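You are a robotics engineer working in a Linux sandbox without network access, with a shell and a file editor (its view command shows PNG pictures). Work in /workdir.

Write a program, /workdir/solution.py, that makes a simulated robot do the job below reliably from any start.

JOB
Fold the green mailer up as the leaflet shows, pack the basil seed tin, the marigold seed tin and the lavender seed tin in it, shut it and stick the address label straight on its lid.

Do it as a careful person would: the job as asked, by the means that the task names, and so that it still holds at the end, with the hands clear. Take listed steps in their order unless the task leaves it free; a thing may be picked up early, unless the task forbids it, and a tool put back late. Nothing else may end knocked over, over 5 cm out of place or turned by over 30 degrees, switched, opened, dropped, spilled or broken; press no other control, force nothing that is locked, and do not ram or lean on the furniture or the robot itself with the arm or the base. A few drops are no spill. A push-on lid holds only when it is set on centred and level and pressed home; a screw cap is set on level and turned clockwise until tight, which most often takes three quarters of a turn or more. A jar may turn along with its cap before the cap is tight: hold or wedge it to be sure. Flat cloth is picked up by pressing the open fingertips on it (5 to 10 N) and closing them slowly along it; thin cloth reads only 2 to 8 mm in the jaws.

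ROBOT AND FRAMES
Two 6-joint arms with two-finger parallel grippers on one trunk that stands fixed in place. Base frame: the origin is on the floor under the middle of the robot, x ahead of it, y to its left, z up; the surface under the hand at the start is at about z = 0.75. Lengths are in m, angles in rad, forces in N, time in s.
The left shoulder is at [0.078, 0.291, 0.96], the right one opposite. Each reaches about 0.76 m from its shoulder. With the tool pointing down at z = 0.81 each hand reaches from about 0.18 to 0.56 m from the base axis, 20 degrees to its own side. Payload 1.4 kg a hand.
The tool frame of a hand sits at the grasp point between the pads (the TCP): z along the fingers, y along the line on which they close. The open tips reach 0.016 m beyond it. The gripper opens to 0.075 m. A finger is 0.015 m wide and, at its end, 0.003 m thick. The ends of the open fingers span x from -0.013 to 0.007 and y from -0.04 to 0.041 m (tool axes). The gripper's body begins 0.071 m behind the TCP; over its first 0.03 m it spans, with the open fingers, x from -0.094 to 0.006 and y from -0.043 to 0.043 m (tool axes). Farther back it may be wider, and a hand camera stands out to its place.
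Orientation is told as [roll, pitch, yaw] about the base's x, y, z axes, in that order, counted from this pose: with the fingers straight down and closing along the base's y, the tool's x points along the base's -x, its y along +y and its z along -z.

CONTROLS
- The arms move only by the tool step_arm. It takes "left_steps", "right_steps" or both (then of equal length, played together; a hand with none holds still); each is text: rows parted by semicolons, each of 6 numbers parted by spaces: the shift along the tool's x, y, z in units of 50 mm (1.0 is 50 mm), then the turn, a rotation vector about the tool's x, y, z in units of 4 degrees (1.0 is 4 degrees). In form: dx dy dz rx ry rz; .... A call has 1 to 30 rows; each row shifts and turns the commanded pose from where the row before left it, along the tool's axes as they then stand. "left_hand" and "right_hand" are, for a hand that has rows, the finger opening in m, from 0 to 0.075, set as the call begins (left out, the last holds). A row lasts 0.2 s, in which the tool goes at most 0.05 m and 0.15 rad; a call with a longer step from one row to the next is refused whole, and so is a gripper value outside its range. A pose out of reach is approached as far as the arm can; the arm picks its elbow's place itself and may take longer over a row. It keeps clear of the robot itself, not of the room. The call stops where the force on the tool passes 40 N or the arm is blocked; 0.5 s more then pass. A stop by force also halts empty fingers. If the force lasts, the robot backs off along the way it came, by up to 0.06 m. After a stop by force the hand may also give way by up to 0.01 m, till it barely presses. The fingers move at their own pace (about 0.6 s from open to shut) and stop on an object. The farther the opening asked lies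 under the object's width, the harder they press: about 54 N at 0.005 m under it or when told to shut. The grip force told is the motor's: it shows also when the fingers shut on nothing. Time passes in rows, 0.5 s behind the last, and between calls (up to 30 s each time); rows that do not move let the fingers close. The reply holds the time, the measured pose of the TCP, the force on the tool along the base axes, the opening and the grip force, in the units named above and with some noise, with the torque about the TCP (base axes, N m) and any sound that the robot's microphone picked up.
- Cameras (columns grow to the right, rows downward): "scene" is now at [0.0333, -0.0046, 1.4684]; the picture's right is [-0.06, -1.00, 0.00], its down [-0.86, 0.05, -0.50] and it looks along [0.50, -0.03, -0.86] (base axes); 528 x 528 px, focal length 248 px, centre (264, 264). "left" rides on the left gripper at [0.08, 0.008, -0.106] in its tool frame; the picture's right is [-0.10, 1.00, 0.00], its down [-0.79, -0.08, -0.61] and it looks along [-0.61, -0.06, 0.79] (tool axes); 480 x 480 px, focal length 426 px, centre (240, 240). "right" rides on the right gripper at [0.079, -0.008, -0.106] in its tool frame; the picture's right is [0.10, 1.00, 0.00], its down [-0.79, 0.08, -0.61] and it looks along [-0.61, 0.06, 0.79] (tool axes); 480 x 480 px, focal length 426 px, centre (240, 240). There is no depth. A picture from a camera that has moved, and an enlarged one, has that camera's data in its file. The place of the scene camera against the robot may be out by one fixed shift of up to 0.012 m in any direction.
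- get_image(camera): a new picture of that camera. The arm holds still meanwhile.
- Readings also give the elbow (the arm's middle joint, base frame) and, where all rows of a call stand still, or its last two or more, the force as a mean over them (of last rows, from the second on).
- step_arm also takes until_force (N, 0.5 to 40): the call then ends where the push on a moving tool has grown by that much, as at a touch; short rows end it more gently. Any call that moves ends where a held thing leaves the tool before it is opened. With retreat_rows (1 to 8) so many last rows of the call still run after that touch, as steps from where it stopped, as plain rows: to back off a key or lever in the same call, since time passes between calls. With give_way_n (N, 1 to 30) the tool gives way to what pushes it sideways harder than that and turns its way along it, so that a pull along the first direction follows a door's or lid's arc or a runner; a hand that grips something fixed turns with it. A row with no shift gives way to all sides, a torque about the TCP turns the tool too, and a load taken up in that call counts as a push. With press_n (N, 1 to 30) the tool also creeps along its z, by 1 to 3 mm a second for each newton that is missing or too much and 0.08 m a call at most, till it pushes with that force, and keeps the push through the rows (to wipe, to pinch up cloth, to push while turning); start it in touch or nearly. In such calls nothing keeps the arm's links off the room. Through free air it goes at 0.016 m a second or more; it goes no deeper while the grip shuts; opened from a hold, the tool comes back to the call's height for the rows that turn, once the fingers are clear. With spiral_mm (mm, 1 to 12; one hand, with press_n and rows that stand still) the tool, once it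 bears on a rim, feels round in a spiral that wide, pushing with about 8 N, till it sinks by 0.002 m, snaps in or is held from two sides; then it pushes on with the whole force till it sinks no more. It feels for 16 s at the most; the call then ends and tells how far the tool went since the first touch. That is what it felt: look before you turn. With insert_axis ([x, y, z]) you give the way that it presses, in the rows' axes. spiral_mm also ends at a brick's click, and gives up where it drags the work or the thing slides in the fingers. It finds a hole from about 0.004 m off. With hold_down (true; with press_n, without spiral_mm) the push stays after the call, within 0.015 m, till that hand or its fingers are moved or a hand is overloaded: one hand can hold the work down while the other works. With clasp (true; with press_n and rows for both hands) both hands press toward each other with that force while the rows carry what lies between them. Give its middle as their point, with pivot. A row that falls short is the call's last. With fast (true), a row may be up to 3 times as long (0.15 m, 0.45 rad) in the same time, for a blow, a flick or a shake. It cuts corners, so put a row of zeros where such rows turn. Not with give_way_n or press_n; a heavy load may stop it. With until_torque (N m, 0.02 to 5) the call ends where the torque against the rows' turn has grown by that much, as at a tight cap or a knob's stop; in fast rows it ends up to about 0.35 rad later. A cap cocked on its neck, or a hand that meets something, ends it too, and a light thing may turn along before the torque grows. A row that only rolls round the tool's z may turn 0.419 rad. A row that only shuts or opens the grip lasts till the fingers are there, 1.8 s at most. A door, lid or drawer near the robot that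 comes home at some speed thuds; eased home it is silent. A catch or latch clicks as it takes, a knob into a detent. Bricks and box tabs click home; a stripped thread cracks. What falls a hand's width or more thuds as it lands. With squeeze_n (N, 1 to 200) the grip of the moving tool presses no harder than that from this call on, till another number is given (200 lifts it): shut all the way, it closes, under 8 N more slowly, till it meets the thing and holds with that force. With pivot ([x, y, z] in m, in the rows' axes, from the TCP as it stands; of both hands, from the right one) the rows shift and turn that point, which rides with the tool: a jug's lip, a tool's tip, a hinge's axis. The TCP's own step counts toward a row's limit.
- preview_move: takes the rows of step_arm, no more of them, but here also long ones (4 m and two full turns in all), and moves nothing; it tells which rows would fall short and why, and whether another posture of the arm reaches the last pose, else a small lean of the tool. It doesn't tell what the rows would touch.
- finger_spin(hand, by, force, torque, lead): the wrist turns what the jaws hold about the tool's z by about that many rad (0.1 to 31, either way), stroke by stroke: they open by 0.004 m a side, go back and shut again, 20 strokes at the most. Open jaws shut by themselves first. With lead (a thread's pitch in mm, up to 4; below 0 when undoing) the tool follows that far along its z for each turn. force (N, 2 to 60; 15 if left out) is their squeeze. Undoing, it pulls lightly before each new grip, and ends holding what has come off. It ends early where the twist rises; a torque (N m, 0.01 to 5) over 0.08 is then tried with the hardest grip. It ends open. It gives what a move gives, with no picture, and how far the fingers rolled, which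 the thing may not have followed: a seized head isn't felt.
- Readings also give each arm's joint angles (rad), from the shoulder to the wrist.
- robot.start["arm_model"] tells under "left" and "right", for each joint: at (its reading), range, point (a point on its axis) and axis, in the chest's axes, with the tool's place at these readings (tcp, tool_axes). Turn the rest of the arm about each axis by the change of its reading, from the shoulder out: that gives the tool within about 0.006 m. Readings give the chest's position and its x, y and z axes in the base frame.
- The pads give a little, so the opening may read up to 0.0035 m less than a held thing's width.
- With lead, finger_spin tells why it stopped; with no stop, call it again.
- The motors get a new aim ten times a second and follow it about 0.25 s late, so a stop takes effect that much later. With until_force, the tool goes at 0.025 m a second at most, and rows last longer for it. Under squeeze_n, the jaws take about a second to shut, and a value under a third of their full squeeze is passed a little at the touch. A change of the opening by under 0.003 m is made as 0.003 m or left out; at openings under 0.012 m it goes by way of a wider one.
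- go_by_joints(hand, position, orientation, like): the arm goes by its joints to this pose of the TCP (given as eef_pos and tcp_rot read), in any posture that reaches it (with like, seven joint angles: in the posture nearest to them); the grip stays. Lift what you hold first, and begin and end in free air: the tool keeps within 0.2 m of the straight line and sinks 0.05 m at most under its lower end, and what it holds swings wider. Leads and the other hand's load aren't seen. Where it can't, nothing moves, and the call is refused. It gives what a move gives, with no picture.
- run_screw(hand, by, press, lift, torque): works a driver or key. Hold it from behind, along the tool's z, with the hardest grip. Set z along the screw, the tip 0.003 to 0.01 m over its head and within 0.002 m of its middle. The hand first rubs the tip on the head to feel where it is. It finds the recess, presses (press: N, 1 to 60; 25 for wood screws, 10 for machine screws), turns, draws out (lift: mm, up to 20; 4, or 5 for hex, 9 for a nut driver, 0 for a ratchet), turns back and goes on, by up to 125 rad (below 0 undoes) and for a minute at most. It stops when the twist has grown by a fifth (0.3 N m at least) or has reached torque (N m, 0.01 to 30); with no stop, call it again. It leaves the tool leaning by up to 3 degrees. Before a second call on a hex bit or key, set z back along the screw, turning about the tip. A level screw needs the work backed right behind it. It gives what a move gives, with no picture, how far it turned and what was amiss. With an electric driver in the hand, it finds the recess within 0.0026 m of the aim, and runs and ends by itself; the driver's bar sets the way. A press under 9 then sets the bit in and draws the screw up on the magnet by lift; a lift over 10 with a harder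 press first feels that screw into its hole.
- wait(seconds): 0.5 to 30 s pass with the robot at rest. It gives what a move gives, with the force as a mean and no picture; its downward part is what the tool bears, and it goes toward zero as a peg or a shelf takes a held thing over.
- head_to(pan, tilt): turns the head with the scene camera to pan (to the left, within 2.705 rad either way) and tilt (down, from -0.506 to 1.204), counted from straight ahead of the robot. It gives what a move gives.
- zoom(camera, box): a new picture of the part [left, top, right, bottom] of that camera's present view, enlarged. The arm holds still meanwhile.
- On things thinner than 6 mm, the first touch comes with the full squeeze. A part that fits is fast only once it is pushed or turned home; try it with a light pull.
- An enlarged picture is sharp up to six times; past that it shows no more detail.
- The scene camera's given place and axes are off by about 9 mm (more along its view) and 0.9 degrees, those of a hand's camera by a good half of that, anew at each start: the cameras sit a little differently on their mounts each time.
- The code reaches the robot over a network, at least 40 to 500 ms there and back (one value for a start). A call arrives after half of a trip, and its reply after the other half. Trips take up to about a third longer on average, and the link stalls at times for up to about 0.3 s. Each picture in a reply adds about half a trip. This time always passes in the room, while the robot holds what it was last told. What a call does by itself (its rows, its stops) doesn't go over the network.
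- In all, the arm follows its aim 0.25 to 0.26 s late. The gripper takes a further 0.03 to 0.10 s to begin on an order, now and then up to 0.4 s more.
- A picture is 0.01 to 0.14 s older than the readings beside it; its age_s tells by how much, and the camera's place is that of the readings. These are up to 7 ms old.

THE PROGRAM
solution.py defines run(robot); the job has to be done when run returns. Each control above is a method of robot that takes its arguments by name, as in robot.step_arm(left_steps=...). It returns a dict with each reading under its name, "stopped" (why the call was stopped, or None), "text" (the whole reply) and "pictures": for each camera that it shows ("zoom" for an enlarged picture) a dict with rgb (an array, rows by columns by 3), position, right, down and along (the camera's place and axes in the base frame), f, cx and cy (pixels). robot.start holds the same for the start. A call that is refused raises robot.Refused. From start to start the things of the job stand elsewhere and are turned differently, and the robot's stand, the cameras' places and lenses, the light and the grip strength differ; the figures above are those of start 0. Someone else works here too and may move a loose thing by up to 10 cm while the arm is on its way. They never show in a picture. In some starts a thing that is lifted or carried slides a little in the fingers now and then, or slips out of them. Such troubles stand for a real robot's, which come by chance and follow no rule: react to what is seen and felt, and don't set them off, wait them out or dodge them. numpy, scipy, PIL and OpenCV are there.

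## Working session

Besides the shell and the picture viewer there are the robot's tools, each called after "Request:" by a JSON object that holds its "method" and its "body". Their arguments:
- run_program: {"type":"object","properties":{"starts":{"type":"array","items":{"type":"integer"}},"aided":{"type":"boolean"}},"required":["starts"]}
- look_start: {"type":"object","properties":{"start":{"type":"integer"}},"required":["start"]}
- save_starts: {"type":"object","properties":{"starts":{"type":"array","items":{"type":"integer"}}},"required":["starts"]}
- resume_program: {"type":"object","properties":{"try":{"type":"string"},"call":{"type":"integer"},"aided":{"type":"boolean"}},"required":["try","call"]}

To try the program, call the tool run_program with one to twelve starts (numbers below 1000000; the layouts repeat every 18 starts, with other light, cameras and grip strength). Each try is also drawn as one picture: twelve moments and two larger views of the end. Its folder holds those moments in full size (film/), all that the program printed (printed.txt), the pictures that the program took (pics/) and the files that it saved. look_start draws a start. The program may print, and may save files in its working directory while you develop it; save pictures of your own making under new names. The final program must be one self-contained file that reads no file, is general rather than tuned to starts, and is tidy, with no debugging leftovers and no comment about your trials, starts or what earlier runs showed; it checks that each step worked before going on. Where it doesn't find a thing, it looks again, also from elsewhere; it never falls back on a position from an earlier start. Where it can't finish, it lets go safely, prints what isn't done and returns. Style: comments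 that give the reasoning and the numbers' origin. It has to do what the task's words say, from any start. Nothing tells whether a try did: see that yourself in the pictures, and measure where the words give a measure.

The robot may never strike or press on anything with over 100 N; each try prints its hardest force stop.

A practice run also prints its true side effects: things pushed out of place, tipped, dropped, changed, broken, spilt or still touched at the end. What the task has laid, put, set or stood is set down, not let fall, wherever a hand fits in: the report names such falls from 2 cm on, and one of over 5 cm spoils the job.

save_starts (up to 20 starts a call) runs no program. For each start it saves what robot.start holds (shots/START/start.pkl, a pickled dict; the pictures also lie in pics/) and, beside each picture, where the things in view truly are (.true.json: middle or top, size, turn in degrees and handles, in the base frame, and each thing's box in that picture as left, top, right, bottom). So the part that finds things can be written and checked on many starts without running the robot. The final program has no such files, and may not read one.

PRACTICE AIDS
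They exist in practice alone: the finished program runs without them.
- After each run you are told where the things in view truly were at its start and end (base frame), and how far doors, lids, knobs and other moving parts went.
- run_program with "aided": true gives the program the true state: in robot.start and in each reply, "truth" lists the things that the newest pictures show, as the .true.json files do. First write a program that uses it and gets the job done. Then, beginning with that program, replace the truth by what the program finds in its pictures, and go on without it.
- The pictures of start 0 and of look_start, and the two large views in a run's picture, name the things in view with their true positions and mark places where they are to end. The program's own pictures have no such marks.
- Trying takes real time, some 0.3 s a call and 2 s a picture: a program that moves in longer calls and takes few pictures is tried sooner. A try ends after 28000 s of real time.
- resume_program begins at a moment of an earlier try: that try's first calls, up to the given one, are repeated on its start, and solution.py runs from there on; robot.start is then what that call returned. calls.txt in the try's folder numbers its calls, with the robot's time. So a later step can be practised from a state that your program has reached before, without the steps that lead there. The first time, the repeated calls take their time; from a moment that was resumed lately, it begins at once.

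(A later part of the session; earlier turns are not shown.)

```bash
cd /workdir; cat src/b_motion.py
```

```text
# ---------------------------------------------------------------- keeping clear

def block(centre, size):
    """An obstacle: centre is a pose or a point."""
    centre = np.asarray(centre, float)
    return inverse(centre if centre.ndim == 2 else shift(*centre)), np.array(size) / 2


ROBOT = [block((-30, 0, 700), (90, 90, 1400)), block((50, 0, 825), (240, 850, 80))]  # its pole and its shoulders' plate


def mailer_blocks(frame, angles, above=-np.inf):
    """The panels that reach higher than above."""
    poses = panel_poses(angles)
    return [block(frame @ poses[name] @ shift(*(p.min(0) + p.max(0)) / 2), np.ptp(p, axis=0) + 2 * Z)
            for name, (_, _, _, p) in PANELS.items() if apply(poses[name], p)[:, 2].max() > above]


# Balls (x, y, z, radius) that fill a finger and the hand, from the fingertips; after the given sizes and
# the hand cameras' pictures. A finger is a wedge: straight on the camera's side, sloping on the other.
FINGER = np.array([(0, 1, -4, 5), (-3, 2, -15, 8), (-11, 3, -28, 13), (-6, 6, -45, 12), (-32, 6, -48, 12),
                   (-8, 11, -66, 15), (-42, 11, -67, 15), (-78, 12, -74, 16)], float)
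PALM = np.array([(x, y, -92, 22) for x in (-14, -45, -76) for y in (-26, 0, 26)] +
                [(-44, 0, -128, 31), (-44, 0, -155, 31), (20, 0, -136, 14), (50, 0, -136, 14), (86, 0, -135, 27)], float)


def hand_balls(width):
    finger = FINGER + (0, width / 2, 0, 0)
    return np.vstack([finger, finger * (1, -1, 1, 1), PALM])


def placed(balls, at):
    return np.c_[apply(at, balls[:, :3]), balls[:, 3]]


def arm_balls(arm, q, width):
    """Balls that fill the hand, the wrist and forearm, and the upper arm with the shoulder."""
    tcp, p, axes = arm.chain(arm.true_joints(q))
    tcp, p = arm.stand @ tcp, apply(arm.stand, p)
    wrist = p[4] + axes[4] * ((p[5] - p[4]) @ axes[4])
    fore = [wrist + np.outer([-20, 18, 55], axes[4]), p[3] + np.outer([-20, 20], axes[3]), np.linspace(p[2], p[3], 7)]
    upper = [np.linspace(p[1], p[2], 5)[:-1], p[0] - np.outer([0, 45], Z)]
    return placed(hand_balls(width), tcp @ TIP), np.c_[np.vstack(fore), [44, 46, 50, 44, 44] + [38] * 7], np.c_[np.vstack(upper), np.full(6, 50)]


def apart(a, b):
    return (cdist(a[:, :3], b[:, :3]) - a[:, 3:] - b[:, 3]).min()


class Obstacles:
    def __init__(self, blocks, balls=np.array([[0, 0, 0, 0.0]])):
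        self.blocks, self.balls = blocks, balls

    def distance(self, centres, radii=0):
        """From the blocks to a set of balls, or to each of a stack of sets."""
        least = np.inf
        for frame, half in self.blocks:
            beyond = np.abs(apply(frame, centres)) - half
            outside = np.sqrt((np.maximum(beyond, 0) ** 2).sum(-1))
            least = np.minimum(least, (outside + np.minimum(beyond.max(-1), 0) - radii).min(-1))
        return least

    def clearance(self, arm, q, width):
        hand, fore, upper = arm_balls(arm, q, width)
        moving = np.vstack([hand, fore])
        return min(self.distance(moving[:, :3], moving[:, 3]), apart(self.balls, moving),
                   apart(upper, np.vstack([hand, self.balls])), apart(hand[-3:], fore[3:]) + 12)


def find_route(arm, start, goal, width, obstacles):
    """Joint-space corners from start to goal that keep clear; grows a tree from either end."""
    def clearance(q):
        return obstacles.clearance(arm, q, width)

    ends = [(q, clearance(q)) for q in (start, goal)]

    def free(a, b):
        for q in np.linspace(a, b, 2 + int(np.abs(b - a) @ LEVER / 14))[1:]:
            # 22 mm on the way, less only next to an end that is itself closer to something
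            need = min([22] + [c - 2 + .05 * np.abs(q - end) @ LEVER for end, c in ends])
            if clearance(q) < need or not arm.regular(q):
                return False
        return True

    if free(start, goal):
        return [goal]
    random, trees = np.random.default_rng(0), ([[start]], [[goal]])
    for attempt in range(400):
        via = start + (goal - start) * random.choice([0, .5, 1]) + random.normal(size=6) * min(.15 + attempt / 150, .6)
        via = np.clip(via, arm.range[:, 0] + .1, arm.range[:, 1] - .1)
        if not arm.regular(via) or clearance(via) < 22:
            continue
        ways = [min(tree, key=lambda way: np.abs(way[-1] - via) @ LEVER) for tree in trees]
        joined = [free(way[-1], via) for way in ways]
        if all(joined):
            corners, route = ways[0] + [via] + ways[1][::-1], [start]
            while len(corners) > 1:
                far = next(i for i in range(len(corners) - 1, 0, -1) if i == 1 or free(corners[0], corners[i]))
                corners = corners[far:]
                route.append(corners[0])
            return route[1:]
        for tree, way, ok in zip(trees, ways, joined):
            if ok:
                tree.append(way + [via])
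    raise Trouble(f"no clear way for the {arm.name} hand")


# ---------------------------------------------------------------- choosing a place on the table

def card_points(angles):
    poses = panel_poses(angles)
    points = np.vstack([apply(poses[name], np.vstack([p, (p + np.roll(p, 1, 0)) / 2])) for name, (_, _, _, p) in PANELS.items()])
    return points[np.unique(np.round(points / 25), axis=0, return_index=True)[1]]


def grid(*axes):
    return np.stack(np.meshgrid(*axes), -1).reshape(-1, len(axes))


class Role:
    """What a hand does in a part of a step: the telling poses (box frame) with their openings, the
    force with which it presses down in the first of them, and what the step needs to carry it out."""

    def __init__(self, side, poses, force=0, how=None):
        self.side, self.poses, self.force, self.how, self.tip = side, poses, force, how, poses[0][0]
        self.balls = np.vstack([placed(hand_balls(width), tip) for tip, width in poses])


def teams(workers, helpers, room=3):
    """The pairs of roles that the two hands can play without meeting."""
    return [(a, b) for a in workers for b in helpers if a.side != b.side and apart(a.balls, b.balls) > room]


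def alone(*roles):
    return [(role,) for role in roles]


class Placer:
    """Rates places (x, y, yaw) of the mailer for a step. A step has parts, and each part is a list of
    the teams that could do it. A rating of 1 is ample room, 0 is none."""

    def __init__(self, arms, things, edge, angles):
        self.arms, self.things, self.edge = arms, Obstacles([*ROBOT, *things]), edge
        self.card, self.robot = card_points(angles), Obstacles(ROBOT)
        # The floor may overhang the table's edge until the folded lid brings the weight forward.
        self.footing = [(x, y, 0) for x in (-35, 35) for y in (-50 if tuck_folded(angles) else -20, 50)]

    def on_table(self, places):
        frames = box_frame(*places.T)
        supported = apply(frames, self.footing)[..., 0].min(-1) - self.edge
        return np.minimum(1 + supported / 15, .3 + self.things.distance(apply(frames, self.card)) / 20)

    def bound(self, role, places):
        """Ratings of the hand and the joints; quick, for many places at once."""
        frames, rating = box_frame(*places.T), np.ones(len(places))
        for tip, _ in role.poses:
            left = rating > 0
            rating[left] = np.minimum(rating[left], self.arms[role.side].closed_form(frames[left] @ tip)[1] / .3)
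        if role.force:  # it needs the table under it
            rating = np.minimum(rating, ((frames @ role.tip)[:, 0, 3] - self.edge - 5) / 25)
        left = rating > 0
        rating[left] = np.minimum(rating[left], self.things.distance(apply(frames[left], role.balls[:, :3]), role.balls[:, 3]) / 25)
        return rating

    def whole_arm(self, role, place):
        """The rating of the rest of the arm, and the balls that the hand and the forearm fill."""
        frame, arm, rating, filled = box_frame(*place), self.arms[role.side], 1, []
        tray = Obstacles([block(frame @ shift(0, 0, 25), (174, 108, 52))])
        for tip, width in role.poses:
            q = arm.closed_form(frame @ tip)[0] - arm.offset
            hand, fore, upper = arm_balls(arm, q, width)
            filled.append((hand, fore))
            rating = min(rating, self.things.distance(fore[:, :3], fore[:, 3]) / 25, apart(upper, hand) / 25, apart(hand[-3:], fore[3:]) / 15,
                         ((fore[:, 2] - fore[:, 3]).min() - TABLE_Z) / 25, tray.distance(fore[:, :3], fore[:, 3]) / 15)
            if tip[2, 3] < 15 or tip is role.tip:
                # Near its base an arm is so stiff that a touch some mm too deep stops it; 0.6 mm per N is ample.
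                j = arm.jacobian(q)[0][:3]
                rating = min(rating, (np.linalg.eigvalsh(j / STIFFNESS @ j.T)[0] - .1) / .5)
            # The robot checks the aim, which lies far below a hand that presses, and it goes by its readings.
            if tip is role.tip:
                q = q - role.force * j[2] / STIFFNESS
                rating = min(rating, .4 + min((q - arm.range[:, 0]).min(), (arm.range[:, 1] - q).min()) / .15)
            aimed = placed(hand_balls(width), arm.chain(q)[0] @ TIP)
            rating = min(rating, .2 + self.robot.distance(aimed[:, :3], aimed[:, 3]) / 20)
        return rating, *map(np.vstack, zip(*filled))

    def together(self, team, place, known):
        """The rating of a team's arms; known keeps those of single roles at this place."""
        known.update({role: self.whole_arm(role, place) for role in team if role not in known})
        ratings, hands, fores = zip(*[known[role] for role in team])
        if len(team) == 1 or min(ratings) < 0:
            return min(ratings)
        return min(*ratings, apart(fores[0], np.vstack([hands[1], fores[1]])) / 20, apart(hands[0], fores[1]) / 20)

    def bounds(self, part, places):
        """A row of bounds for each team."""
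        known = {role: self.bound(role, places) for role in {role for team in part for role in team}}
        return np.array([np.minimum(known[team[0]], known[team[-1]]) for team in part])

    def cast(self, parts, place, bounds=None, least=0):
        """The rating of a place, and the best team for each part. Of teams that are as good, the first."""
        rating, chosen = 1, []
        for part, bound in zip(parts, bounds or [self.bounds(part, place[None])[:, 0] for part in parts]):
            top, best, known = least, None, {}
            for k in np.argsort(-bound, kind="stable"):
                if min(bound[k], rating) <= top or len(known) > (25 if bounds else 200):
                    break
                score = min(bound[k], self.together(part[k], place, known))
                if score > top:
                    top, best = score, part[k]
            if not best:
                return 0, None
            rating = min(rating, top)
            chosen.append(best)
        return rating, chosen

    def best(self, parts, near):
        """The best place and its rating; of equally good ones, the nearest."""
        best, top, rated = near, -np.inf, 0
        coarse = grid(np.arange(self.edge + 20, 520, 14), np.arange(-300, 170, 16), np.arange(-108, 61, 6))
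        for fine in (False, True):
            places = best + grid(*np.outer([5, 6, 2], np.arange(-2, 3))) if fine else coarse
            places = places[self.on_table(places) > 0]
            for part in parts:
                places = places[self.bounds(alone(*{team[0] for team in part}), places).max(0) > 0]
            bounds = [self.bounds(part, places) for part in parts]
            bound = np.min([self.on_table(places)] + [b.max(0) for b in bounds], 0)
            cost = np.hypot(*(places - near)[:, :2].T) / 1500 + np.abs(places - near)[:, 2] / 400
            for k in np.argsort(cost - bound)[:120]:
                if bound[k] - cost[k] > top:
                    rating = min(bound[k], self.cast(parts, places[k], [b[:, k] for b in bounds], max(0, top + cost[k]))[0])
                    if rating > 0 and rating - cost[k] > top:
                        best, top, rated = places[k], rating - cost[k], rating
        return best, rated

    def way(self, start, goal, grips):
        """Places that lead round the other things toward goal, as far as one of the teams reaches, and that team."""
        vias = (start + goal) / 2 + grid(*np.outer([25, 25, (goal - start)[2] / 10], np.arange(-4, 5)))
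        f = np.linspace(0, 1, 13)[:, None, None]
        ways = np.swapaxes((1 - f) ** 2 * start + 2 * f * (1 - f) * (2 * vias - (start + goal) / 2) + f ** 2 * goal, 0, 1)
        lack = 1 - np.minimum(self.on_table(ways.reshape(-1, 3)), 1).reshape(len(ways), -1)
        length = np.linalg.norm(np.diff(ways, axis=1) * [1, 1, 2], axis=2).sum(1)
        way = ways[np.argmin((lack ** 2).sum(1) + length / 300)]

        def merit(ratings):
            ratings = np.minimum.accumulate(ratings)
            count = (ratings > .15).sum()
            return count + min(ratings[count - 1], .6) if count else 0

        bounds, top, best, known = self.bounds(grips, way), 2, None, [{} for _ in way]
        for k in sorted(range(len(grips)), key=lambda k: -merit(bounds[k])):
            if merit(bounds[k]) > top:
                for i in range(0, int(merit(bounds[k])), 2):
                    bounds[k, i] = min(bounds[k, i], self.together(grips[k], way[i], known[i]))
                if merit(bounds[k]) > top:
                    top, best = merit(bounds[k]), grips[k]
        if not best:
            raise Trouble("the mailer can't be moved from where it lies")
        return way[:int(top)], best


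# ---------------------------------------------------------------- moving

def between(a, b, step, twist):
    """Poses after a up to b, at most step mm and twist degrees apart."""
    distance, angle = gap(a, b)
    n = max(1, int(np.ceil(max(distance / step, angle / twist))))
    return [blend(a, b, k / n) for k in range(1, n + 1)]


class Hand:
    """One arm's readings and orders. Its soft, sticky joints are aimed beyond where they are to go:
    by the slack, by what the wanted push bends them, and by a trim learnt from the readings."""

    def __init__(self, start, side):
        self.arm, self.side, self.name, self.adrift = Arm(start, side), side, NAME[side], False
        self.read(start)
        self.start_anew()

    def read(self, reply):
        self.tcp = tcp_pose(reply, self.name)
        # The pose is given with more digits than the joints.
        self.q = self.arm.refine(self.tcp @ TIP, np.array(reply[self.name + "_joint angles"])[JOINTS])
        self.width = reply[self.name + "_gripper_width"] * 1000
        self.force = np.array(reply[self.name + "_ft_force"])
        self.adrift |= f"{self.name} hand out of reach" in reply.get("text", "")

    def start_anew(self):
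        """After a stop, the robot counts rows from where the hand was, which may be 15 mm from where it has come to rest."""
        self.aim, self.goal, self.target, self.adrift = self.tcp, self.q, self.q, True
        self.lead, self.trim, self.push = np.zeros(6), np.zeros(6), np.zeros(3)  # lead is the share of the slack, -1 to 1

    @property
    def tip(self):
        return self.arm.tip(self.q)

    @property
    def wanted(self):
        return self.arm.tip(self.goal)

    @property
    def lag(self):
        return self.wanted[:3, 3] - self.tip[:3, 3]

    def aims(self, goals, push, trim):
        """TCP aims for a run of joint goals; push and trim fade to their new values over five rows."""
        aims = []
        for k, goal in enumerate(goals, 1):
            f = min(1, k / min(5, len(goals)))
            force = self.push + f * (push - self.push)
            target = goal + self.trim + f * (trim - self.trim) + force @ self.arm.jacobian(goal)[0][:3] / STIFFNESS
            slack = SLACK + SLACK_BY_LOAD * np.abs(self.arm.gravity(goal))
            self.lead, self.target = np.clip(self.lead + 8 * (target - self.target) / slack, -1, 1), target
            aims.append(self.arm.chain(target + self.lead * slack)[0])
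        self.goal, self.push, self.trim = goals[-1], push, trim
        return aims

    def row(self, aim):
        step, self.aim = inverse(self.aim) @ aim, aim
        return " ".join(f"{v:.5f}" for v in np.r_[step[:3, 3] / 50, np.degrees(log_rot(step[:3, :3])) / 4])

    def corrected_trim(self, limit, free=None):
        """The trim that takes up what the hand lacks (but not along free), pushing with limit N at most."""
        j, _ = self.arm.jacobian(self.q)
        error = j @ (self.goal - self.q)
        if free is not None:
            error[:3] -= free * (error[:3] @ free)
        trim = self.trim + .8 * np.linalg.solve(j, error)
        force = np.linalg.solve(j.T, STIFFNESS * trim)[:3]
        return trim * min(1, limit / (np.linalg.norm(force) + 1e-9))


class Body:
    """Moves of one or both hands. Poses are those of the fingertips, in the base frame."""

    def __init__(self, robot):
        self.robot, self.clicks = robot, 0
        self.hands = {side: Hand(robot.start, side) for side in (RIGHT, LEFT)}

    def call(self, control, **arguments):
        try:
            reply = getattr(self.robot, control)(**arguments)
        except self.robot.Refused as refusal:
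            for hand in self.hands.values():
                hand.start_anew()
            raise Trouble(f"a move was refused: {refusal}")
        for hand in self.hands.values():
            hand.read(reply)
        self.clicks += "".join(re.findall("heard:.*", reply["text"])).count("click")
        return reply

    def play(self, goals, widths={}, pushes={}, trims={}, **options):
        """Plays lists of joint goals, a row each. Pushes stay until changed, trims end unless given."""
        count = max(map(len, goals.values()))
        aims = {side: self.hands[side].aims(run + run[-1:] * (count - len(run)), np.array(pushes.get(side, self.hands[side].push), float),
                                            trims.get(side, np.zeros(6))) for side, run in goals.items()}
        options.update({NAME[side] + "_hand": width / 1000 for side, width in widths.items()})
        hitches = 0
        while count:
            rows, numbers = {side: [] for side in aims}, []
            for k in range(count):
                # A call has up to 30 rows, each up to 50 mm and 8.6 degrees long.
                legs = {side: (self.hands[side].aim, run[k]) for side, run in aims.items()}
                parts = max(len(between(*leg, 48, 8.3)) for leg in legs.values())
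                if len(numbers) + parts > 30:
                    break
                numbers += [k] * parts
                for side, leg in legs.items():
                    rows[side] += [self.hands[side].row(blend(*leg, (i + 1) / parts)) for i in range(parts)]
            stop = self.call("step_arm", **options, **{NAME[side] + "_steps": ";".join(run) for side, run in rows.items()})["stopped"]
            done = numbers[-1] + 1
            if stop and hitches < 3 and ("left the tool" in stop or not any(f"{NAME[side]} hand" in stop for side in goals)):
                # Card that gives way in the jaws ends a call, and so does a jolt of the hand that holds the
                # mailer down. Both hands then lose their aims, and take them up again.
                row = re.search(r"row (\d+)", stop)
                done, hitches = numbers[min(int(row[1]), len(numbers)) - 1] if row else 0, hitches + 1
                for side, hand in self.hands.items():
                    aims.setdefault(side, [hand.aim] * count)
                    hand.aim, hand.adrift = hand.tcp, True
            elif stop:
                for hand in self.hands.values():
                    hand.start_anew()
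                raise Trouble(f"a move was stopped: {stop}")
            aims, count = {side: run[done:] for side, run in aims.items()}, count - done

    def joint_goals(self, paths, step):
        """Straight legs through each hand's poses; both hands take each leg in the same time."""
        paths = {side: [self.hands[side].wanted] + (p if isinstance(p, list) else [p]) for side, p in paths.items()}
        goals = {side: [] for side in paths}
        for k in range(max(map(len, paths.values())) - 1):
            legs = {side: (p + p[-1:] * (k + 1))[k:k + 2] for side, p in paths.items()}
            n = max(len(between(*leg, step, min(step * .4, 7))) for leg in legs.values())
            for side, leg in legs.items():
                goals[side] += [self.hands[side].arm.solve(blend(*leg, (i + 1) / n)) for i in range(n)]
        return goals

    def move(self, paths, step=12, widths={}, pushes={}, keep=False):
        """step is the way per row of 0.2 s; keep retains the trims."""
        goals = {side: run + run[-1:] for side, run in self.joint_goals(paths, step).items()}
        self.play(goals, widths, pushes, {side: self.hands[side].trim * keep for side in paths})

    def follow(self, paths, limit, step=8, rows=2, free=None, widths={}, pushes={}):
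        """Moves against a resistance: a few rows at a time, each time making up for the lag."""
        goals = self.joint_goals(paths, step)
        for first in range(0, max(map(len, goals.values())), rows):
            self.play({side: run[first:first + rows] for side, run in goals.items()}, {} if first else widths, pushes,
                      {side: self.hands[side].corrected_trim(limit, free) for side in paths})

    def settle(self, side, limit=4, within=1.2, rounds=3, free=None):
        hand = self.hands[side]
        for _ in range(rounds):
            lag = hand.lag if free is None else hand.lag - free * (hand.lag @ free)
            if np.linalg.norm(lag) < within:
                break
            self.play({side: [hand.goal] * 2}, trims={side: hand.corrected_trim(limit, free)})

    def press(self, side, force, rows=5):
        hand = self.hands[side]
        self.play({side: [hand.goal] * rows}, pushes={side: force}, trims={side: hand.trim})

    def grip(self, side, width, squeeze=200):
        hand = self.hands[side]
        self.play({side: [hand.goal] * (6 if squeeze < 200 else 3)}, {side: width}, trims={side: hand.trim}, squeeze_n=squeeze)

    def obstacles(self, side, blocks):
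        other = self.hands[-side]
        return Obstacles(blocks, np.vstack(arm_balls(other.arm, other.q, other.width)))

    def travel(self, side, goal, blocks, width=None):
        """Through free air to a pose or to joint angles, round the blocks and the other arm."""
        hand = self.hands[side]
        goal = hand.arm.solve(goal) if np.ndim(goal) == 2 else np.array(goal, float)
        route = find_route(hand.arm, hand.goal, goal, max(hand.width, width or 0), self.obstacles(side, blocks))
        goals = []
        for a, b in zip([hand.goal] + route, route):
            fine = np.linspace(a, b, 40)
            tcps = [hand.arm.chain(q)[0] for q in fine]
            # Rows of 35 mm or 7 degrees, and no joint faster than 0.12 rad a row.
            rows = np.cumsum([0] + [max(*(gap(s, t) / np.array([35, 7])), np.abs(fine[1] - a).max() / .12, 1e-6)
                                    for s, t in zip(tcps, tcps[1:])])
            goals += [a + (b - a) * f for f in np.interp(np.linspace(0, rows[-1], int(rows[-1]) + 2), rows, np.linspace(0, 1, 40))]
        self.play({side: goals + [goal]}, {} if width is None else {side: width}, {side: np.zeros(3)})
        if hand.adrift or np.abs(hand.q - goal).max() > .08:
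            # After a stop or a row cut short, the robot counts on from elsewhere; an absolute order sets that right.
            tcp = hand.arm.chain(goal)[0]
            self.call("go_by_joints", hand=hand.name, position=list(tcp[:3, 3] / 1000), like=list(np.insert(goal, 2, 0)),
                      orientation=list(Rotation.from_matrix(tcp[:3, :3] @ DOWN).as_euler("xyz")))
            hand.aim, hand.lead, hand.adrift = tcp, np.zeros(6), False
            if np.abs(hand.q - goal).max() > .08:
                raise Trouble(f"the {hand.name} hand did not get where it was sent")
```

```bash
cd /workdir; cat src/e_eyes.py; cat dev/rep.sh dev/seg.sh; cat dev/mock.py | head -120
```

```text
# ---------------------------------------------------------------- keeping track

WORKPLACE = np.array([420, -60, TABLE_Z])  # the middle of what the two arms reach
ALL_OVER = [WORKPLACE + (0, y, 0) for y in (0, 330, -280)]


class Watcher(Body):
    """Knows the room. frame and angles are the mailer as it was last seen, or as a step should have left it."""

    def __init__(self, robot):
        super().__init__(robot)
        self.arms = {side: hand.arm for side, hand in self.hands.items()}
        self.frame, self.angles, self.seen_angles = None, dict.fromkeys(PANELS, 0), dict.fromkeys(PANELS, 0)
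        self.calibration, self.packed, self.peeled, self.on_lid, self.sighted = None, set(), False, None, {}
        # Until the table has been seen, the hands keep above anything that may stand on it.
        self.table, self.things = block((700, 0, TABLE_Z + 30), (1000, 3000, 200)), {}

    def blocks(self):
        mailer = [] if self.frame is None else mailer_blocks(self.frame, self.angles)
        return [self.table, *ROBOT, *self.things.values(), *mailer]

    def park(self, *sides):
        for side in sides:
            hand = self.hands[side]
            if np.abs(hand.goal - PARKED).max() > .01:
                try:
                    self.travel(side, PARKED, self.blocks())
                except Trouble:
                    # The mailer may not be as it was expected; from higher up it matters less.
                    with suppress(Trouble):
                        self.move({side: shift(0, 0, 60) @ hand.tip})
                    self.travel(side, PARKED, [self.table, *ROBOT, *self.things.values()])

    def zoom(self, point, half):
        """An enlarged scene picture that spans half to either side of a point."""
        lens, seen = self.robot.start["pictures"]["scene"], apply(inverse(self.calibration.scene), point)
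        size = len(lens["rgb"])
        radius = int(np.clip(half * lens["f"] / seen[2], size / 12, size / 2))
        u, v = np.clip(seen[:2] / seen[2] * lens["f"] + (lens["cx"], lens["cy"]), radius, size - radius).astype(int).tolist()
        data = self.robot.zoom(camera="scene", box=[u - radius, v - radius, u + radius, v + radius])["pictures"]["zoom"]
        self.last = data  #D
        return Picture(data, self.calibration.scene)

    def overview(self):
        return self.zoom(WORKPLACE, 660)

    def hand_picture(self, side):
        """A picture of the hand's camera, and the joint readings that go with it."""
        arm, data = self.arms[side], self.robot.get_image(camera=NAME[side])["pictures"][NAME[side]]
        q = arm.refine(camera_pose(data) @ inverse(arm.lens) @ TIP, self.hands[side].q)
        q = q - PLAY * self.hands[side].lead
        self.last = data  #D
        return Picture(data, arm.camera(q)), q

    def view_from_hand(self, side, point, beyond=0):
        """A picture from the arm's side that has the point, or one so far beyond it, above the fingers.
        The hand leans as much as it must to get there. None if it can't."""
        toward = unit([*(self.arms[side].foot - point[:2]), 0])
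        for slope in (.3, .6, .9):
            with suppress(Trouble):
                self.travel(side, hand_pose(point - beyond * toward, Z + slope * toward, toward) @ shift(44, 0, -184), self.blocks(), 75)
                picture, _ = self.hand_picture(side)
                self.park(side)
                return picture
        self.park(side)

    def views(self, half, points):
        """Pictures of the points with each point: the scene camera's and, if they don't serve, a hand's."""
        for point in points:
            yield self.zoom(point, half), point
        for point in points:
            picture = self.view_from_hand(LEFT if point[1] > 0 else RIGHT, point)
            if picture:
                yield picture, point

    def seek(self, what, find, half, points):
        for picture, point in self.views(half, points):
            found = find(picture, point)
            if found is not None:
                return found
        raise Trouble(f"the {what} is nowhere to be seen")

    def sight_blank(self):
        """Finds the flat blank with the scene camera, and tells whether it still lies where it lay."""
        for half in (290, 330, 260, 400):
            frame = find_mailer(self.overview(), {}, range(-180, 180, 6))
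            picture = self.zoom(apply(frame, (0, 60, 0)), half)
            frame, _ = refine_mailer(picture, frame, {}, (20, 12, 6, 3))
            fit = fit_camera(picture, frame, 12)
            if fit:
                frame = box_frame(*place_of(self.calibration.scene @ inverse(fit[0])))
                if self.frame is not None and (gap(frame, self.frame) < np.array([4, 1])).all():
                    return True
                self.calibration.new_place(frame, *fit)
                self.frame = self.calibration.frame
                return False
        raise Trouble("the flat mailer is not in view")

    def calibrate(self, side):
        """The readings put a hand up to 25 mm from where it is, so each arm views the blank from many sides."""
        for _ in range(3):
            known = len(self.calibration.views)
            for q in survey_views(self.arms[side], self.frame, self.obstacles(side, self.blocks()), 16):
                try:
                    self.travel(side, q, self.blocks())
                except Trouble:
                    continue
                self.call("wait", seconds=.5)
                picture, q = self.hand_picture(side)
                fit = fit_camera(picture, self.frame, 45 if len(self.calibration.views) < known + 3 else 20)
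                callog(self, side, picture, q, fit)  #D
                if fit:
                    self.calibration.add(side, q, *fit)
                    self.frame = self.calibration.frame
            self.park(side)
            count = len(self.calibration.views)
            if not self.sight_blank():
                self.calibration.forget(known, count)
                self.frame = self.calibration.frame
            elif count - known >= 10:
                return
        raise Trouble(f"the {NAME[side]} arm could not be measured against the mailer")

    def see_room(self):
        """The table's edge, and what the arms and the mailer have to keep away from."""
        picture = self.overview()
        self.edge, self.backdrop = find_table_edge(picture, self.frame), (blind_spots(picture, self.frame), picture.f, picture.centre)
        self.table = block((self.edge + 500, 0, TABLE_Z - 50), (1000, 3000, 100))
        self.things["leaflet"] = block((find_leaflet(picture, self.frame) + 70, 0, TABLE_Z + 150), (140, 1000, 400))
        self.note(self.seek("tray", lambda picture, _: find_tray(picture), 660, ALL_OVER), None)
        self.note(None, self.seek("label", lambda picture, point: find_label(picture, point, 650, TABLE_Z + FEEDER_TOP), 660, ALL_OVER))

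    def note(self, tray, label):
        """New poses of the tray and of the label on its feeder; None for one that was not seen."""
        if tray is not None:
            self.tray, self.things["tray"] = tray, block(tray @ shift(0, 0, 20), (TRAY_SIDE + 6, TRAY_SIDE + 6, 42))
        if label is not None:
            self.label, self.things["feeder"] = label, block(label @ shift(24, 0, -FEEDER_TOP / 2), (145, 120, FEEDER_TOP))

    def survey(self):
        self.park(RIGHT, LEFT)
        self.call("head_to", pan=-.08, tilt=1.05)  # toward the workplace
        self.calibration = Calibration(self.arms, camera_pose(self.robot.get_image(camera="scene")["pictures"]["scene"]))
        self.sight_blank()
        self.see_room()
        for side in (RIGHT, LEFT):
            self.calibrate(side)
        self.see_room()

    def look(self):
        """With the hands out of the way, sees where the things are and how far the mailer has got."""
        self.park(RIGHT, LEFT)
        picture = self.overview()
        self.note(find_tray(picture), None if self.peeled else find_label(picture, self.label[:3, 3], 170, TABLE_Z + FEEDER_TOP))
        pixels = np.argwhere(picture.mailer())[:, ::-1]
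        middle = picture.cast((pixels.min(0) + pixels.max(0)) / 2, TABLE_Z)
        self.watched = middle, np.ptp(pixels, axis=0).max() / 2 / picture.scale(middle) + 45
        picture = self.zoom(*self.watched)
        self.was_green = cv2.dilate(picture.green.astype(np.uint8), disc(6 * picture.scale(middle))) > 0
        guesses = [self.angles] + [self.seen_angles] * (self.angles != self.seen_angles)
        before = self.frame, [dict(guess) for guess in guesses], picture.taken_over(*self.backdrop)  #D
        tracker = Tracker(picture, picture.taken_over(*self.backdrop))
        self.frame, self.angles = tracker.track(self.frame, guesses)
        if self.packed and self.angles["lid"] > 35:
            scene = self.last  #D
            self.see_lid(picture)
            self.last = scene  #D
        looklog(self, picture, *before)  #D
        self.seen_angles = dict(self.angles)
        if tuck_folded(self.angles) and self.angles["lid"] < 20:
            inside = find_tins(picture, self.frame[:3, 3], 75, 2)
            self.packed |= {name for name, foot in inside.items() if (np.abs(apply(inverse(self.frame), foot)[:2]) < (68, 42)).all()}

    def see_lid(self, picture):
        """To the scene camera, a lid that has sprung up by 40 degrees has much the outline of a shut one. The
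        hand whose arm stands more to the mailer's side tells them apart."""
        for side in sorted(self.arms, key=lambda side: -abs(unit(self.arms[side].foot - self.frame[:2, 3]) @ self.frame[:2, 0])):
            aside = self.view_from_hand(side, apply(self.frame, (0, 0, 80)), 80)
            if aside:
                was = self.angles["lid"]  #D
                keep(self, 'aside', cam=aside.place); shot(self.last, 'aside')  #D
                self.angles = lid_by_outline(aside, self.frame, self.angles)
                say('aside', NAME[side], 'lid', self.angles["lid"], 'tuck %.0f' % self.angles["tuck"], 'tracker %.0f' % was)  #D
                break
        if 90 - self.angles["lid"] <= TUCKED_IN:
            self.frame, self.angles = nearly_shut(picture, self.frame, self.angles)
        self.on_lid = find_label(picture, apply(self.frame, LABEL_AT), 90, TABLE_Z + LABEL_AT[2])

    def glance(self):
        """Someone may move the mailer while a hand is on its way. The arms hide some green, but add none."""
        picture = self.zoom(*self.watched)
        scale = picture.scale(self.watched[0])
        near = cv2.dilate(picture.silhouette(self.frame, self.angles).astype(np.uint8), disc(40 * scale)) > 0
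        area = tidy(picture.green & near & ~self.was_green, 0, 1.5 * scale).sum() / scale ** 2
        glancelog(self, area)  #D
        if area > 250:
            raise Trouble("the mailer has been moved")

    def confirm(self, what, point, seen):
        """The same for a thing that the scene camera had at point; seen holds what the hand's camera has found there.
        That camera may be dazzled, so a thing that is still at the same point on the next try is taken without it."""
        unmoved = np.linalg.norm(self.sighted.get(what, 0) - point) < 4
        self.sighted[what] = point
        say('confirm', what, [(other - point).round() for other in seen])  #D
        if not unmoved and not any(np.linalg.norm(other - point) < 11 for other in seen):
            raise Trouble(f"the {what} is not seen where it was")
#!/bin/bash
# short report of a run: rep.sh 078
cd /workdir; for d in runs/$1_*; do echo "## $d"; grep -h '^=====\|^look\|TROUBLE\|^OFF\|^WRONG\|^gauge\|SAYS\|GAVE' $d/log.txt | python3 -c "
import sys,re
last={};o=''
for l in sys.stdin:
    l=l.rstrip()
    if l.startswith('====='):
        t=''.join(w[:3] for w in l[6:].split() if w not in('fold','the','in','up','over','on'))
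        if t!=last.get('t'): o+='\n'+t+':'
        else: o+=' *'
        last['t']=t
    elif l.startswith('look'):
        a=dict(re.findall(r'(\w+)=(-?\d+)',l)); b=re.search(r'box \[ *(-?\d+) +(-?\d+)\] (-?\d+)',l)
        o+=' '+' '.join(k+'='+v for k,v in a.items() if abs(int(v)-int(last.get(k,0)))>2); last.update({k:v for k,v in a.items() if abs(int(v)-int(last.get(k,0)))>2})
        if b and (max(abs(int(b[1])),abs(int(b[2])))>4 or abs(int(b[3]))>2): o+=' [%s %s %s]'%b.groups()
    else: o+=' <'+re.sub(r' R p=.*','',l).strip().replace('approached as far as the arm can','')[:150]+'>'
print(re.sub(' +',' ',o).strip().replace('\n',' | '))
"; tail -n 3 $d/printed.txt 2>/dev/null | grep -i 'error\|Traceback'; done
#!/bin/bash
# seg.sh run 'step words' [nth]: the log of one step
awk -v pat="$2" -v n="${3:-0}" '/^=====/{on=($0~pat); if(on)k++; if(n&&k!=n)on=0} on' /workdir/runs/$1/log.txt | grep -v 'SAVED\|^glance 0' | sed 's/array//g; s/np.float64//g; s/  */ /g; s/\[ /[/g; s/ tilt 0$//; s/ | box \[-\?[012] -\?[012]\] -\?[01]$//; s/rot=[01] //g; s/ (the readings are.*//' | cut -c1-${W:-170}
# smoke test of the whole job with ideal arms: python3 dev/mock.py <layouts>
exec(open('/workdir/dev/off.py').read())
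import traceback
for f in 'aided log snap tinlog lablog keep shot'.split(): globals()[f]=lambda *a,**k:None
def begin(j,what):
    j.report(); j.doing=what
MAX_TRIES=1
find_tins=lambda p,foot,*a:dict.fromkeys(TIN_PLACES,foot)
find_label=lambda *a:None
find_lids=lambda *a:[]
REST={'back':dict(),}
class Mock(Job):
    def __init__(s,k):
        s.k=k; st=start_of('075_start%d'%(27,35,36,40)[k%4])
        class R: start=st; Refused=KeyError
        Job.__init__(s,R); H=s.hands; world(s,k); s.hands=H
        for sd,h in H.items(): h.arm=s.arms[sd]; h.q=PARKED.copy(); h.tcp=h.arm.chain(h.q)[0]; h.start_anew()
        s.table=block((s.edge+500,0,TABLE_Z-50),(1000,3000,100)); s.doing=None; s.worst=[]; s.rows=0; s.out=''; s.t0=time.time(); s.total=0
        s.tray=shift(*LAY[k]['tray'],750)
    def report(s):
        if s.doing:
            w=min(s.worst) if s.worst else (99,''); s.total+=s.rows*.2
            t=''.join(w[:2] for w in s.doing.split() if w not in('fold','the','in','up','over','on'))
            s.out+=' %s%s'%(t,'[%.0f %s]'%w if w[0]<8 else '')
        s.worst=[]; s.rows=0
    def call(s,control,**a):
        for sd,h in s.hands.items():
            h.q=h.goal.copy(); h.tcp=h.arm.chain(h.q)[0]
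            w=a.get(NAME[sd]+'_hand')
            if w is not None:
                sq=a.get('squeeze_n',200)
                h.width=h.width-5 if sq==12 else 41 if sq==25 else max(w*1000,1.5)
        s.clicks+=1; s.rows+=a.get('seconds',.5)*5
        return dict(stopped=None,text='')
    def play(s,goals,*a,**k):
        n=max(map(len,goals.values())); s.rows+=n
        for i in sorted({*range(0,n,3),n-1}):
            B={sd:arm_balls(h.arm,goals[sd][min(i,len(goals[sd])-1)] if sd in goals else h.goal,min(h.width,k.get('widths',a[0] if a else {}).get(sd,99))) for sd,h in s.hands.items()}
            for sd in goals:
                m=np.vstack(B[sd][:2]); c=NAME[sd][0]
                for nm,b in [('robot',ROBOT)]+[(nm,[b]) for nm,b in s.things.items()]:
                    if not(nm=='tray' and 'pack' in s.doing or nm=='feeder' and 'label' in s.doing): s.worst.append((Obstacles(b).distance(m[:,:3],m[:,3]),c+'-'+nm))
                s.worst+=[(apart(m,np.vstack(B[-sd]))+7,'arms'),(apart(B[sd][0],B[sd][2]),c+'-self')]
        for sd,run in goals.items():
            d=np.abs(np.diff([s.hands[sd].goal]+run,axis=0)).max()
            if d>.3: s.worst.append((-d*100,'jump'))
        Job.play(s,goals,*a,**k)
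    def look(s):
        a=s.angles; s.on_lid=1
        for sd in(1,-1): a['wing',sd]+=4*(a['wing',sd]==88)
        if s.packed and a['lid']>35:
            if not getattr(s,'missed',0): s.missed=1; a.update(lid=54,tuck=58); s.tries['shut the lid']=0
            sd=sorted(s.arms,key=lambda side:-abs(unit(s.arms[side].foot-s.frame[:2,3])@s.frame[:2,0]))[0]
            s.out+=' <%s %s %s>'%(NAME[sd][0],s.view_from_hand(sd,apply(s.frame,(0,0,80)),80),place_of(s.frame).round().astype(int)) if s.tries['shut the lid']<1 or s.rubbed else ''
        if a['front']>60 and not a['front ear',1]: a['front ear',1]=a['front ear',-1]=-10
        if a['back']>60 and not a['back ear',1]: a['back ear',1]=a['back ear',-1]=-15
    def hand_picture(s,side): return 1,None
    def seek(s,*a): return None
    def zoom(s,*a): return None
    def confirm(s,*a): pass
    def glance(s): pass
    def overview(s): pass
    def find_tin(s,name): return s.tray[:3,3]+dict(basil=(40,40,24),marigold=(-40,40,24),lavender=(40,-40,24))[name]
    def drag(s,fr,*t): s.out+=' D%s'%place_of(fr[-1]).round().astype(int); Job.drag(s,fr,*t)
    def carry(s,fr,*t): s.out+=' C%s'%place_of(fr[-1]).round().astype(int); Job.carry(s,fr,*t)
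    def withdraw(s): traceback.print_exc(limit=-4,file=sys.stdout); raise Trouble('stop')
if __name__=='__main__':
  for k in map(int,sys.argv[1:]):
    j=Mock(k)
    try: j.work()
    except Trouble as e: j.out+=' GAVE UP %s'%e
    j.report(); print(k,'%.0fs cpu %.0fs'%(j.total,time.time()-j.t0),re.sub(r'\[ ','[',re.sub(' +',' ',j.out)),flush=True)
```

```bash
cd /workdir; ls runs | tail -5; W=200 dev/seg.sh 087_start169 'shut the lid' 2; grep -n "label" runs/087_start173/log.txt | head -30
```

```text
086_start160
087_start164
087_start168
087_start169
087_start173
===== shut the lid
INJECT miss
way 1.00 (40, 1, 0)
place [419. 62. 24.] 0.79
w62 L p=[-5 -21 120] lag=[0 0 0] F=[-4 -2 0] w=63.2 | lid=35
w52 L p=[-4 -19 119] lag=[0 1 0] F=[-1 -1 1] w=51.4 | lid=37
w43 L p=[-4 -16 117] lag=[-1 0 -1] F=[-1 -1 1] w=42.6 | tuck=79
w43 L p=[-4 -10 113] lag=[0 -6 3] F=[0 0 1] w=42.4 | tuck=95
w43 L p=[-3 -11 113] lag=[-1 -5 3] F=[1 0 0] w=42.4 |
w43 L p=[-3 -12 113] lag=[-1 -4 3] F=[0 1 0] w=42.4 | tuck=94
w43 L p=[-3 -13 117] lag=[-2 -3 -1] F=[1 0 -1] w=42.4 | lid=35 tuck=89
 [m3 #12]
wedge L p=[-3 -10 117] lag=[0 -3 1] F=[-1 -3 0] w=42.4 R p=[74 -42 52] lag=[0 0 -2] F=[2 -1 20] w=0.0 |
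left L p=[-3 -10 117] lag=[0 -3 1] F=[-2 -2 0] w=42.4 | tuck=91
w43 L p=[-3 -17 110] lag=[0 -3 -1] F=[1 2 1] w=42.4 | lid=39 tuck=94
w43 L p=[-3 -25 100] lag=[0 -2 -2] F=[2 2 2] w=42.6 | lid=48
w43 L p=[-3 -32 86] lag=[0 -1 0] F=[1 0 1] w=42.6 | lid=58 tuck=92
w43 L p=[-3 -36 75] lag=[0 -1 -1] F=[1 0 1] w=42.4 | lid=65
 [m4 #1]
in L p=[-3 -36 75] lag=[0 -1 -1] F=[1 0 1] w=42.4 |
w43 L p=[-3 -38 71] lag=[-2 -1 1] F=[-2 -1 1] w=42.6 | lid=69 tuck=88
w42 L p=[-3 -39 71] lag=[-1 -1 0] F=[-1 -1 1] w=41.8 | tuck=83
w52 L p=[-4 -44 71] lag=[-1 -2 0] F=[-2 0 1] w=52.0 | lid=71 tuck=73
w60 L p=[-4 -52 67] lag=[0 0 -2] F=[-2 -1 1] w=60.0 | lid=77 | box [-2 -5] 1
w60 L p=[-3 -55 57] lag=[-1 2 -3] F=[-1 0 3] w=60.0 | lid=85 tuck=66 | box [-2 -5] 1
pressed L p=[-6 -54 53] lag=[1 1 1] F=[0 -2 17] w=59.8 | front=92 lid=87 tuck=52 | box [-2 -5] 1
 [m4 #2]
aside left lid 54 tuck 63 tracker 89
 [m4 #3]
seen [412. 60. 25.] front=89 back=90 lid=54 tuck=63 Rfe=90 Rbe=90 Ro=90 Rt=90 Ri=90 Rw=90 Lfe=90 Lbe=90 Lo=90 Lt=90 Li=90 Lw=90
look | front=91 back=91 lid=52 tuck=59 Rfe=90 Rbe=90 Ro=90 Rt=95 Ri=85 Rw=94 Lfe=90 Lbe=90 Lo=90 Lt=96 Li=84 Lw=88
OFF [2. -1. -0.] Rw 94(-4)
33:gauge [4.2 3.4 0.3] edge 221.1834149833203 tray [  0.  -4. -15.] label [-3.  2.  0.] 269s
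470:===== stick on the label
476:     label [ 311. -124.   75.] yaw -29 tilt 0 [0.824, 0.826]
477:confirm label [array([ 2., -1.,  0.])]
485:===== stick on the label
491:     label [ 312. -122.   75.] yaw -30 tilt 0 [0.825, 0.826]
492:confirm label [array([ 3., -1.,  0.])]
493:label pinched R p=[ 296 -149   88] lag=[ -3  -4 -11] rot=2 F=[-1 -6  7] w=0.3 |  | box [0 0] 0 tilt 0
495:     label [ 290. -162.  157.] yaw -31 tilt 48 [0.873, 0.942]
499:     label [ 16.  17. 131.] yaw -1 tilt 47 [0.847, 0.916]
504:     label [25. 20. 97.] yaw -1 tilt 47 [0.812, 0.881]
508:     label [25.  8. 61.] yaw -1 tilt 4 [0.8, 0.822]
512:     label [24.  5. 50.] yaw -1 tilt 2 [0.798, 0.803]
518:===== press the label flat on the lid
531:     label [24.  5. 50.] yaw -1 tilt 2 [0.798, 0.803]
```

```bash
cd /workdir; W=200 dev/seg.sh 087_start169 'shut the lid' 0 | grep -v '\[m' | sed -n 28,80p; echo; W=220 dev/seg.sh 087_start173 'stick on the label' 0 | head -30
```

```text
w42 L p=[-3 -39 71] lag=[-1 -1 0] F=[-1 -1 1] w=41.8 | tuck=83
w52 L p=[-4 -44 71] lag=[-1 -2 0] F=[-2 0 1] w=52.0 | lid=71 tuck=73
w60 L p=[-4 -52 67] lag=[0 0 -2] F=[-2 -1 1] w=60.0 | lid=77 | box [-2 -5] 1
w60 L p=[-3 -55 57] lag=[-1 2 -3] F=[-1 0 3] w=60.0 | lid=85 tuck=66 | box [-2 -5] 1
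pressed L p=[-6 -54 53] lag=[1 1 1] F=[0 -2 17] w=59.8 | front=92 lid=87 tuck=52 | box [-2 -5] 1
aside left lid 54 tuck 63 tracker 89
seen [412. 60. 25.] front=89 back=90 lid=54 tuck=63 Rfe=90 Rbe=90 Ro=90 Rt=90 Ri=90 Rw=90 Lfe=90 Lbe=90 Lo=90 Lt=90 Li=90 Lw=90
look | front=91 back=91 lid=52 tuck=59 Rfe=90 Rbe=90 Ro=90 Rt=95 Ri=85 Rw=94 Lfe=90 Lbe=90 Lo=90 Lt=96 Li=84 Lw=88
OFF [2. -1. -0.] Rw 94(-4)
===== shut the lid
way 1.00 (40, 1, 0)
place [413. 61. 25.] 0.80
w62 L p=[-4 -4 127] lag=[0 -18 -7] rot=4 F=[-2 2 5] w=54.4 | lid=19 tuck=84
TROUBLE the lid did not follow R p=[74 -42 52] lag=[0 0 -2] F=[3 -3 20] w=0.0 L p=[-4 -4 127] lag=[0 -18 -7] rot=4 F=[-2 2 5] w=54.4 |
seen [412. 61. 25.] front=89 back=90 lid=8 tuck=74 Rfe=90 Rbe=90 Ro=90 Rt=90 Ri=90 Rw=93 Lfe=90 Lbe=90 Lo=90 Lt=90 Li=90 Lw=83
look | front=90 back=91 lid=6 tuck=73 Rfe=90 Rbe=90 Ro=90 Rt=96 Ri=85 Rw=94 Lfe=90 Lbe=90 Lo=90 Lt=95 Li=84 Lw=88
OFF [1. 0. 0.] Lw 88(-5)
===== shut the lid
way 1.00 (40, 1, 0)
place [413. 61. 24.] 0.83
w62 L p=[-4 -16 123] lag=[0 -5 -3] F=[-3 -1 2] w=61.2 | lid=30 tuck=67
w52 L p=[-4 -13 125] lag=[0 -5 -6] F=[-3 -1 4] w=59.2 | lid=26 tuck=72
TROUBLE the lid did not follow R p=[73 -42 52] lag=[0 1 -2] F=[2 -1 20] w=0.0 L p=[-4 -13 125] lag=[0 -5 -6] F=[-3 -1 4] w=59.2 |
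seen [413. 61. 25.] front=89 back=90 lid=8 tuck=70 Rfe=90 Rbe=90 Ro=90 Rt=90 Ri=90 Rw=94 Lfe=90 Lbe=90 Lo=90 Lt=90 Li=90 Lw=87
look | front=90 back=91 lid=6 tuck=72 Rfe=90 Rbe=90 Ro=90 Rt=96 Ri=84 Rw=94 Lfe=90 Lbe=90 Lo=90 Lt=95 Li=84 Lw=88
===== shut the lid
way 1.00 (40, 1, 0)
place [413. 62. 24.] 0.84
w62 L p=[-4 -17 124] lag=[0 -5 -4] F=[-3 -1 1] w=61.0 | lid=30 tuck=65
w52 L p=[-5 -13 125] lag=[0 -5 -7] rot=2 F=[-3 -1 5] w=59.0 | lid=27 tuck=71
w43 L p=[-4 -12 125] lag=[0 -4 -9] F=[-4 -3 8] w=58.8 |
TROUBLE the lid did not follow R p=[73 -43 52] lag=[0 2 -2] F=[1 -2 19] w=0.0 L p=[-4 -12 125] lag=[0 -4 -9] F=[-4 -3 8] w=58.8 |
seen [413. 62. 25.] front=89 back=90 lid=8 tuck=69 Rfe=90 Rbe=90 Ro=90 Rt=90 Ri=90 Rw=94 Lfe=90 Lbe=90 Lo=90 Lt=90 Li=90 Lw=88
look | front=90 back=91 lid=6 tuck=71 Rfe=90 Rbe=90 Ro=90 Rt=96 Ri=84 Rw=94 Lfe=90 Lbe=90 Lo=90 Lt=95 Li=84 Lw=88
===== shut the lid
way 1.00 (40, 1, 0)
place [413. 62. 24.] 0.83
w62 L p=[-5 -17 124] lag=[1 -5 -3] F=[-3 -1 1] w=60.8 | lid=30 tuck=66
w52 L p=[-5 -13 125] lag=[1 -5 -6] F=[-3 -1 4] w=59.2 | lid=27 tuck=70
TROUBLE the lid did not follow R p=[74 -42 52] lag=[0 1 -2] F=[1 -3 21] w=0.0 L p=[-5 -13 125] lag=[1 -5 -6] F=[-3 -1 4] w=59.2 |
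seen [413. 63. 24.] front=89 back=90 lid=7 tuck=72 Rfe=90 Rbe=90 Ro=90 Rt=90 Ri=90 Rw=93 Lfe=90 Lbe=90 Lo=90 Lt=90 Li=90 Lw=83
look | front=90 back=91 lid=6 tuck=70 Rfe=90 Rbe=90 Ro=90 Rt=96 Ri=84 Rw=94 Lfe=90 Lbe=90 Lo=90 Lt=95 Li=84 Lw=88
OFF [1. -0. 0.] Lw 88(-5)
===== shut the lid
way 1.00 (40, 1, 0)
place [413. 63. 24.] 0.84
w62 L p=[-4 -17 123] lag=[0 -5 -3] F=[-3 -1 3] w=61.2 | lid=31 tuck=66
w52 L p=[-3 -2 128] lag=[-1 -16 -9] rot=4 F=[-3 -1 3] w=54.0 | lid=18 tuck=86
TROUBLE the lid did not follow R p=[74 -43 52] lag=[0 2 -2] F=[1 -2 20] w=0.0 L p=[-3 -2 128] lag=[-1 -16 -9] rot=4 F=[-3 -1 3] w=54.0 |
seen [413. 63. 24.] front=89 back=90 lid=7 tuck=74 Rfe=90 Rbe=90 Ro=90 Rt=90 Ri=90 Rw=93 Lfe=90 Lbe=90 Lo=90 Lt=90 Li=90 Lw=88
look | front=90 back=91 lid=6 tuck=73 Rfe=90 Rbe=90 Ro=90 Rt=96 Ri=84 Rw=94 Lfe=90 Lbe=90 Lo=90 Lt=95 Li=84 Lw=88

===== stick on the label
way 0.69 (40, 1, 20)
place [387. 16. 29.] 1.00
way 0.70 (40, 1, 20)
 [m4 #5]
 label [311. -124. 75.] yaw -29 tilt 0 [0.824, 0.826]
confirm label [([2., -1., 0.])]
 SAYS 1251 stopped in row 1 (right hand): the force on the tool passed its limit at 40 N
TROUBLE a move was stopped: stopped in row 1 (right hand): the force on the tool passed its limit at 40 N
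 [m4 #6]
aside left lid 81 tuck 97 tracker 92
 [m4 #7]
seen [387. 16. 29.] front=89 back=90 lid=90 tuck=90 Rfe=90 Rbe=90 Ro=90 Rt=90 Ri=90 Rw=90 Lfe=90 Lbe=90 Lo=90 Lt=90 Li=90 Lw=90
look | front=89 back=91 lid=92 tuck=88 Rfe=90 Rbe=90 Ro=90 Rt=95 Ri=85 Rw=94 Lfe=90 Lbe=90 Lo=90 Lt=95 Li=84 Lw=96
===== stick on the label
way 0.69 (40, 1, 20)
place [387. 16. 29.] 1.00
way 0.68 (40, 1, 20)
 [m4 #8]
 label [312. -122. 75.] yaw -30 tilt 0 [0.825, 0.826]
confirm label [([3., -1., 0.])]
label pinched R p=[296 -149 88] lag=[-3 -4 -11] rot=2 F=[-1 -6 7] w=0.3 |
 [m4 #9]
 label [290. -162. 157.] yaw -31 tilt 48 [0.873, 0.942]
 [m4 #10]
 [m4 #11]
above R p=[14 -10 157] lag=[6 3 2] F=[0 -1 0] w=0.3 |
 label [16. 17. 131.] yaw -1 tilt 47 [0.847, 0.916]
 [m4 #12]
 [m5 #1]
```

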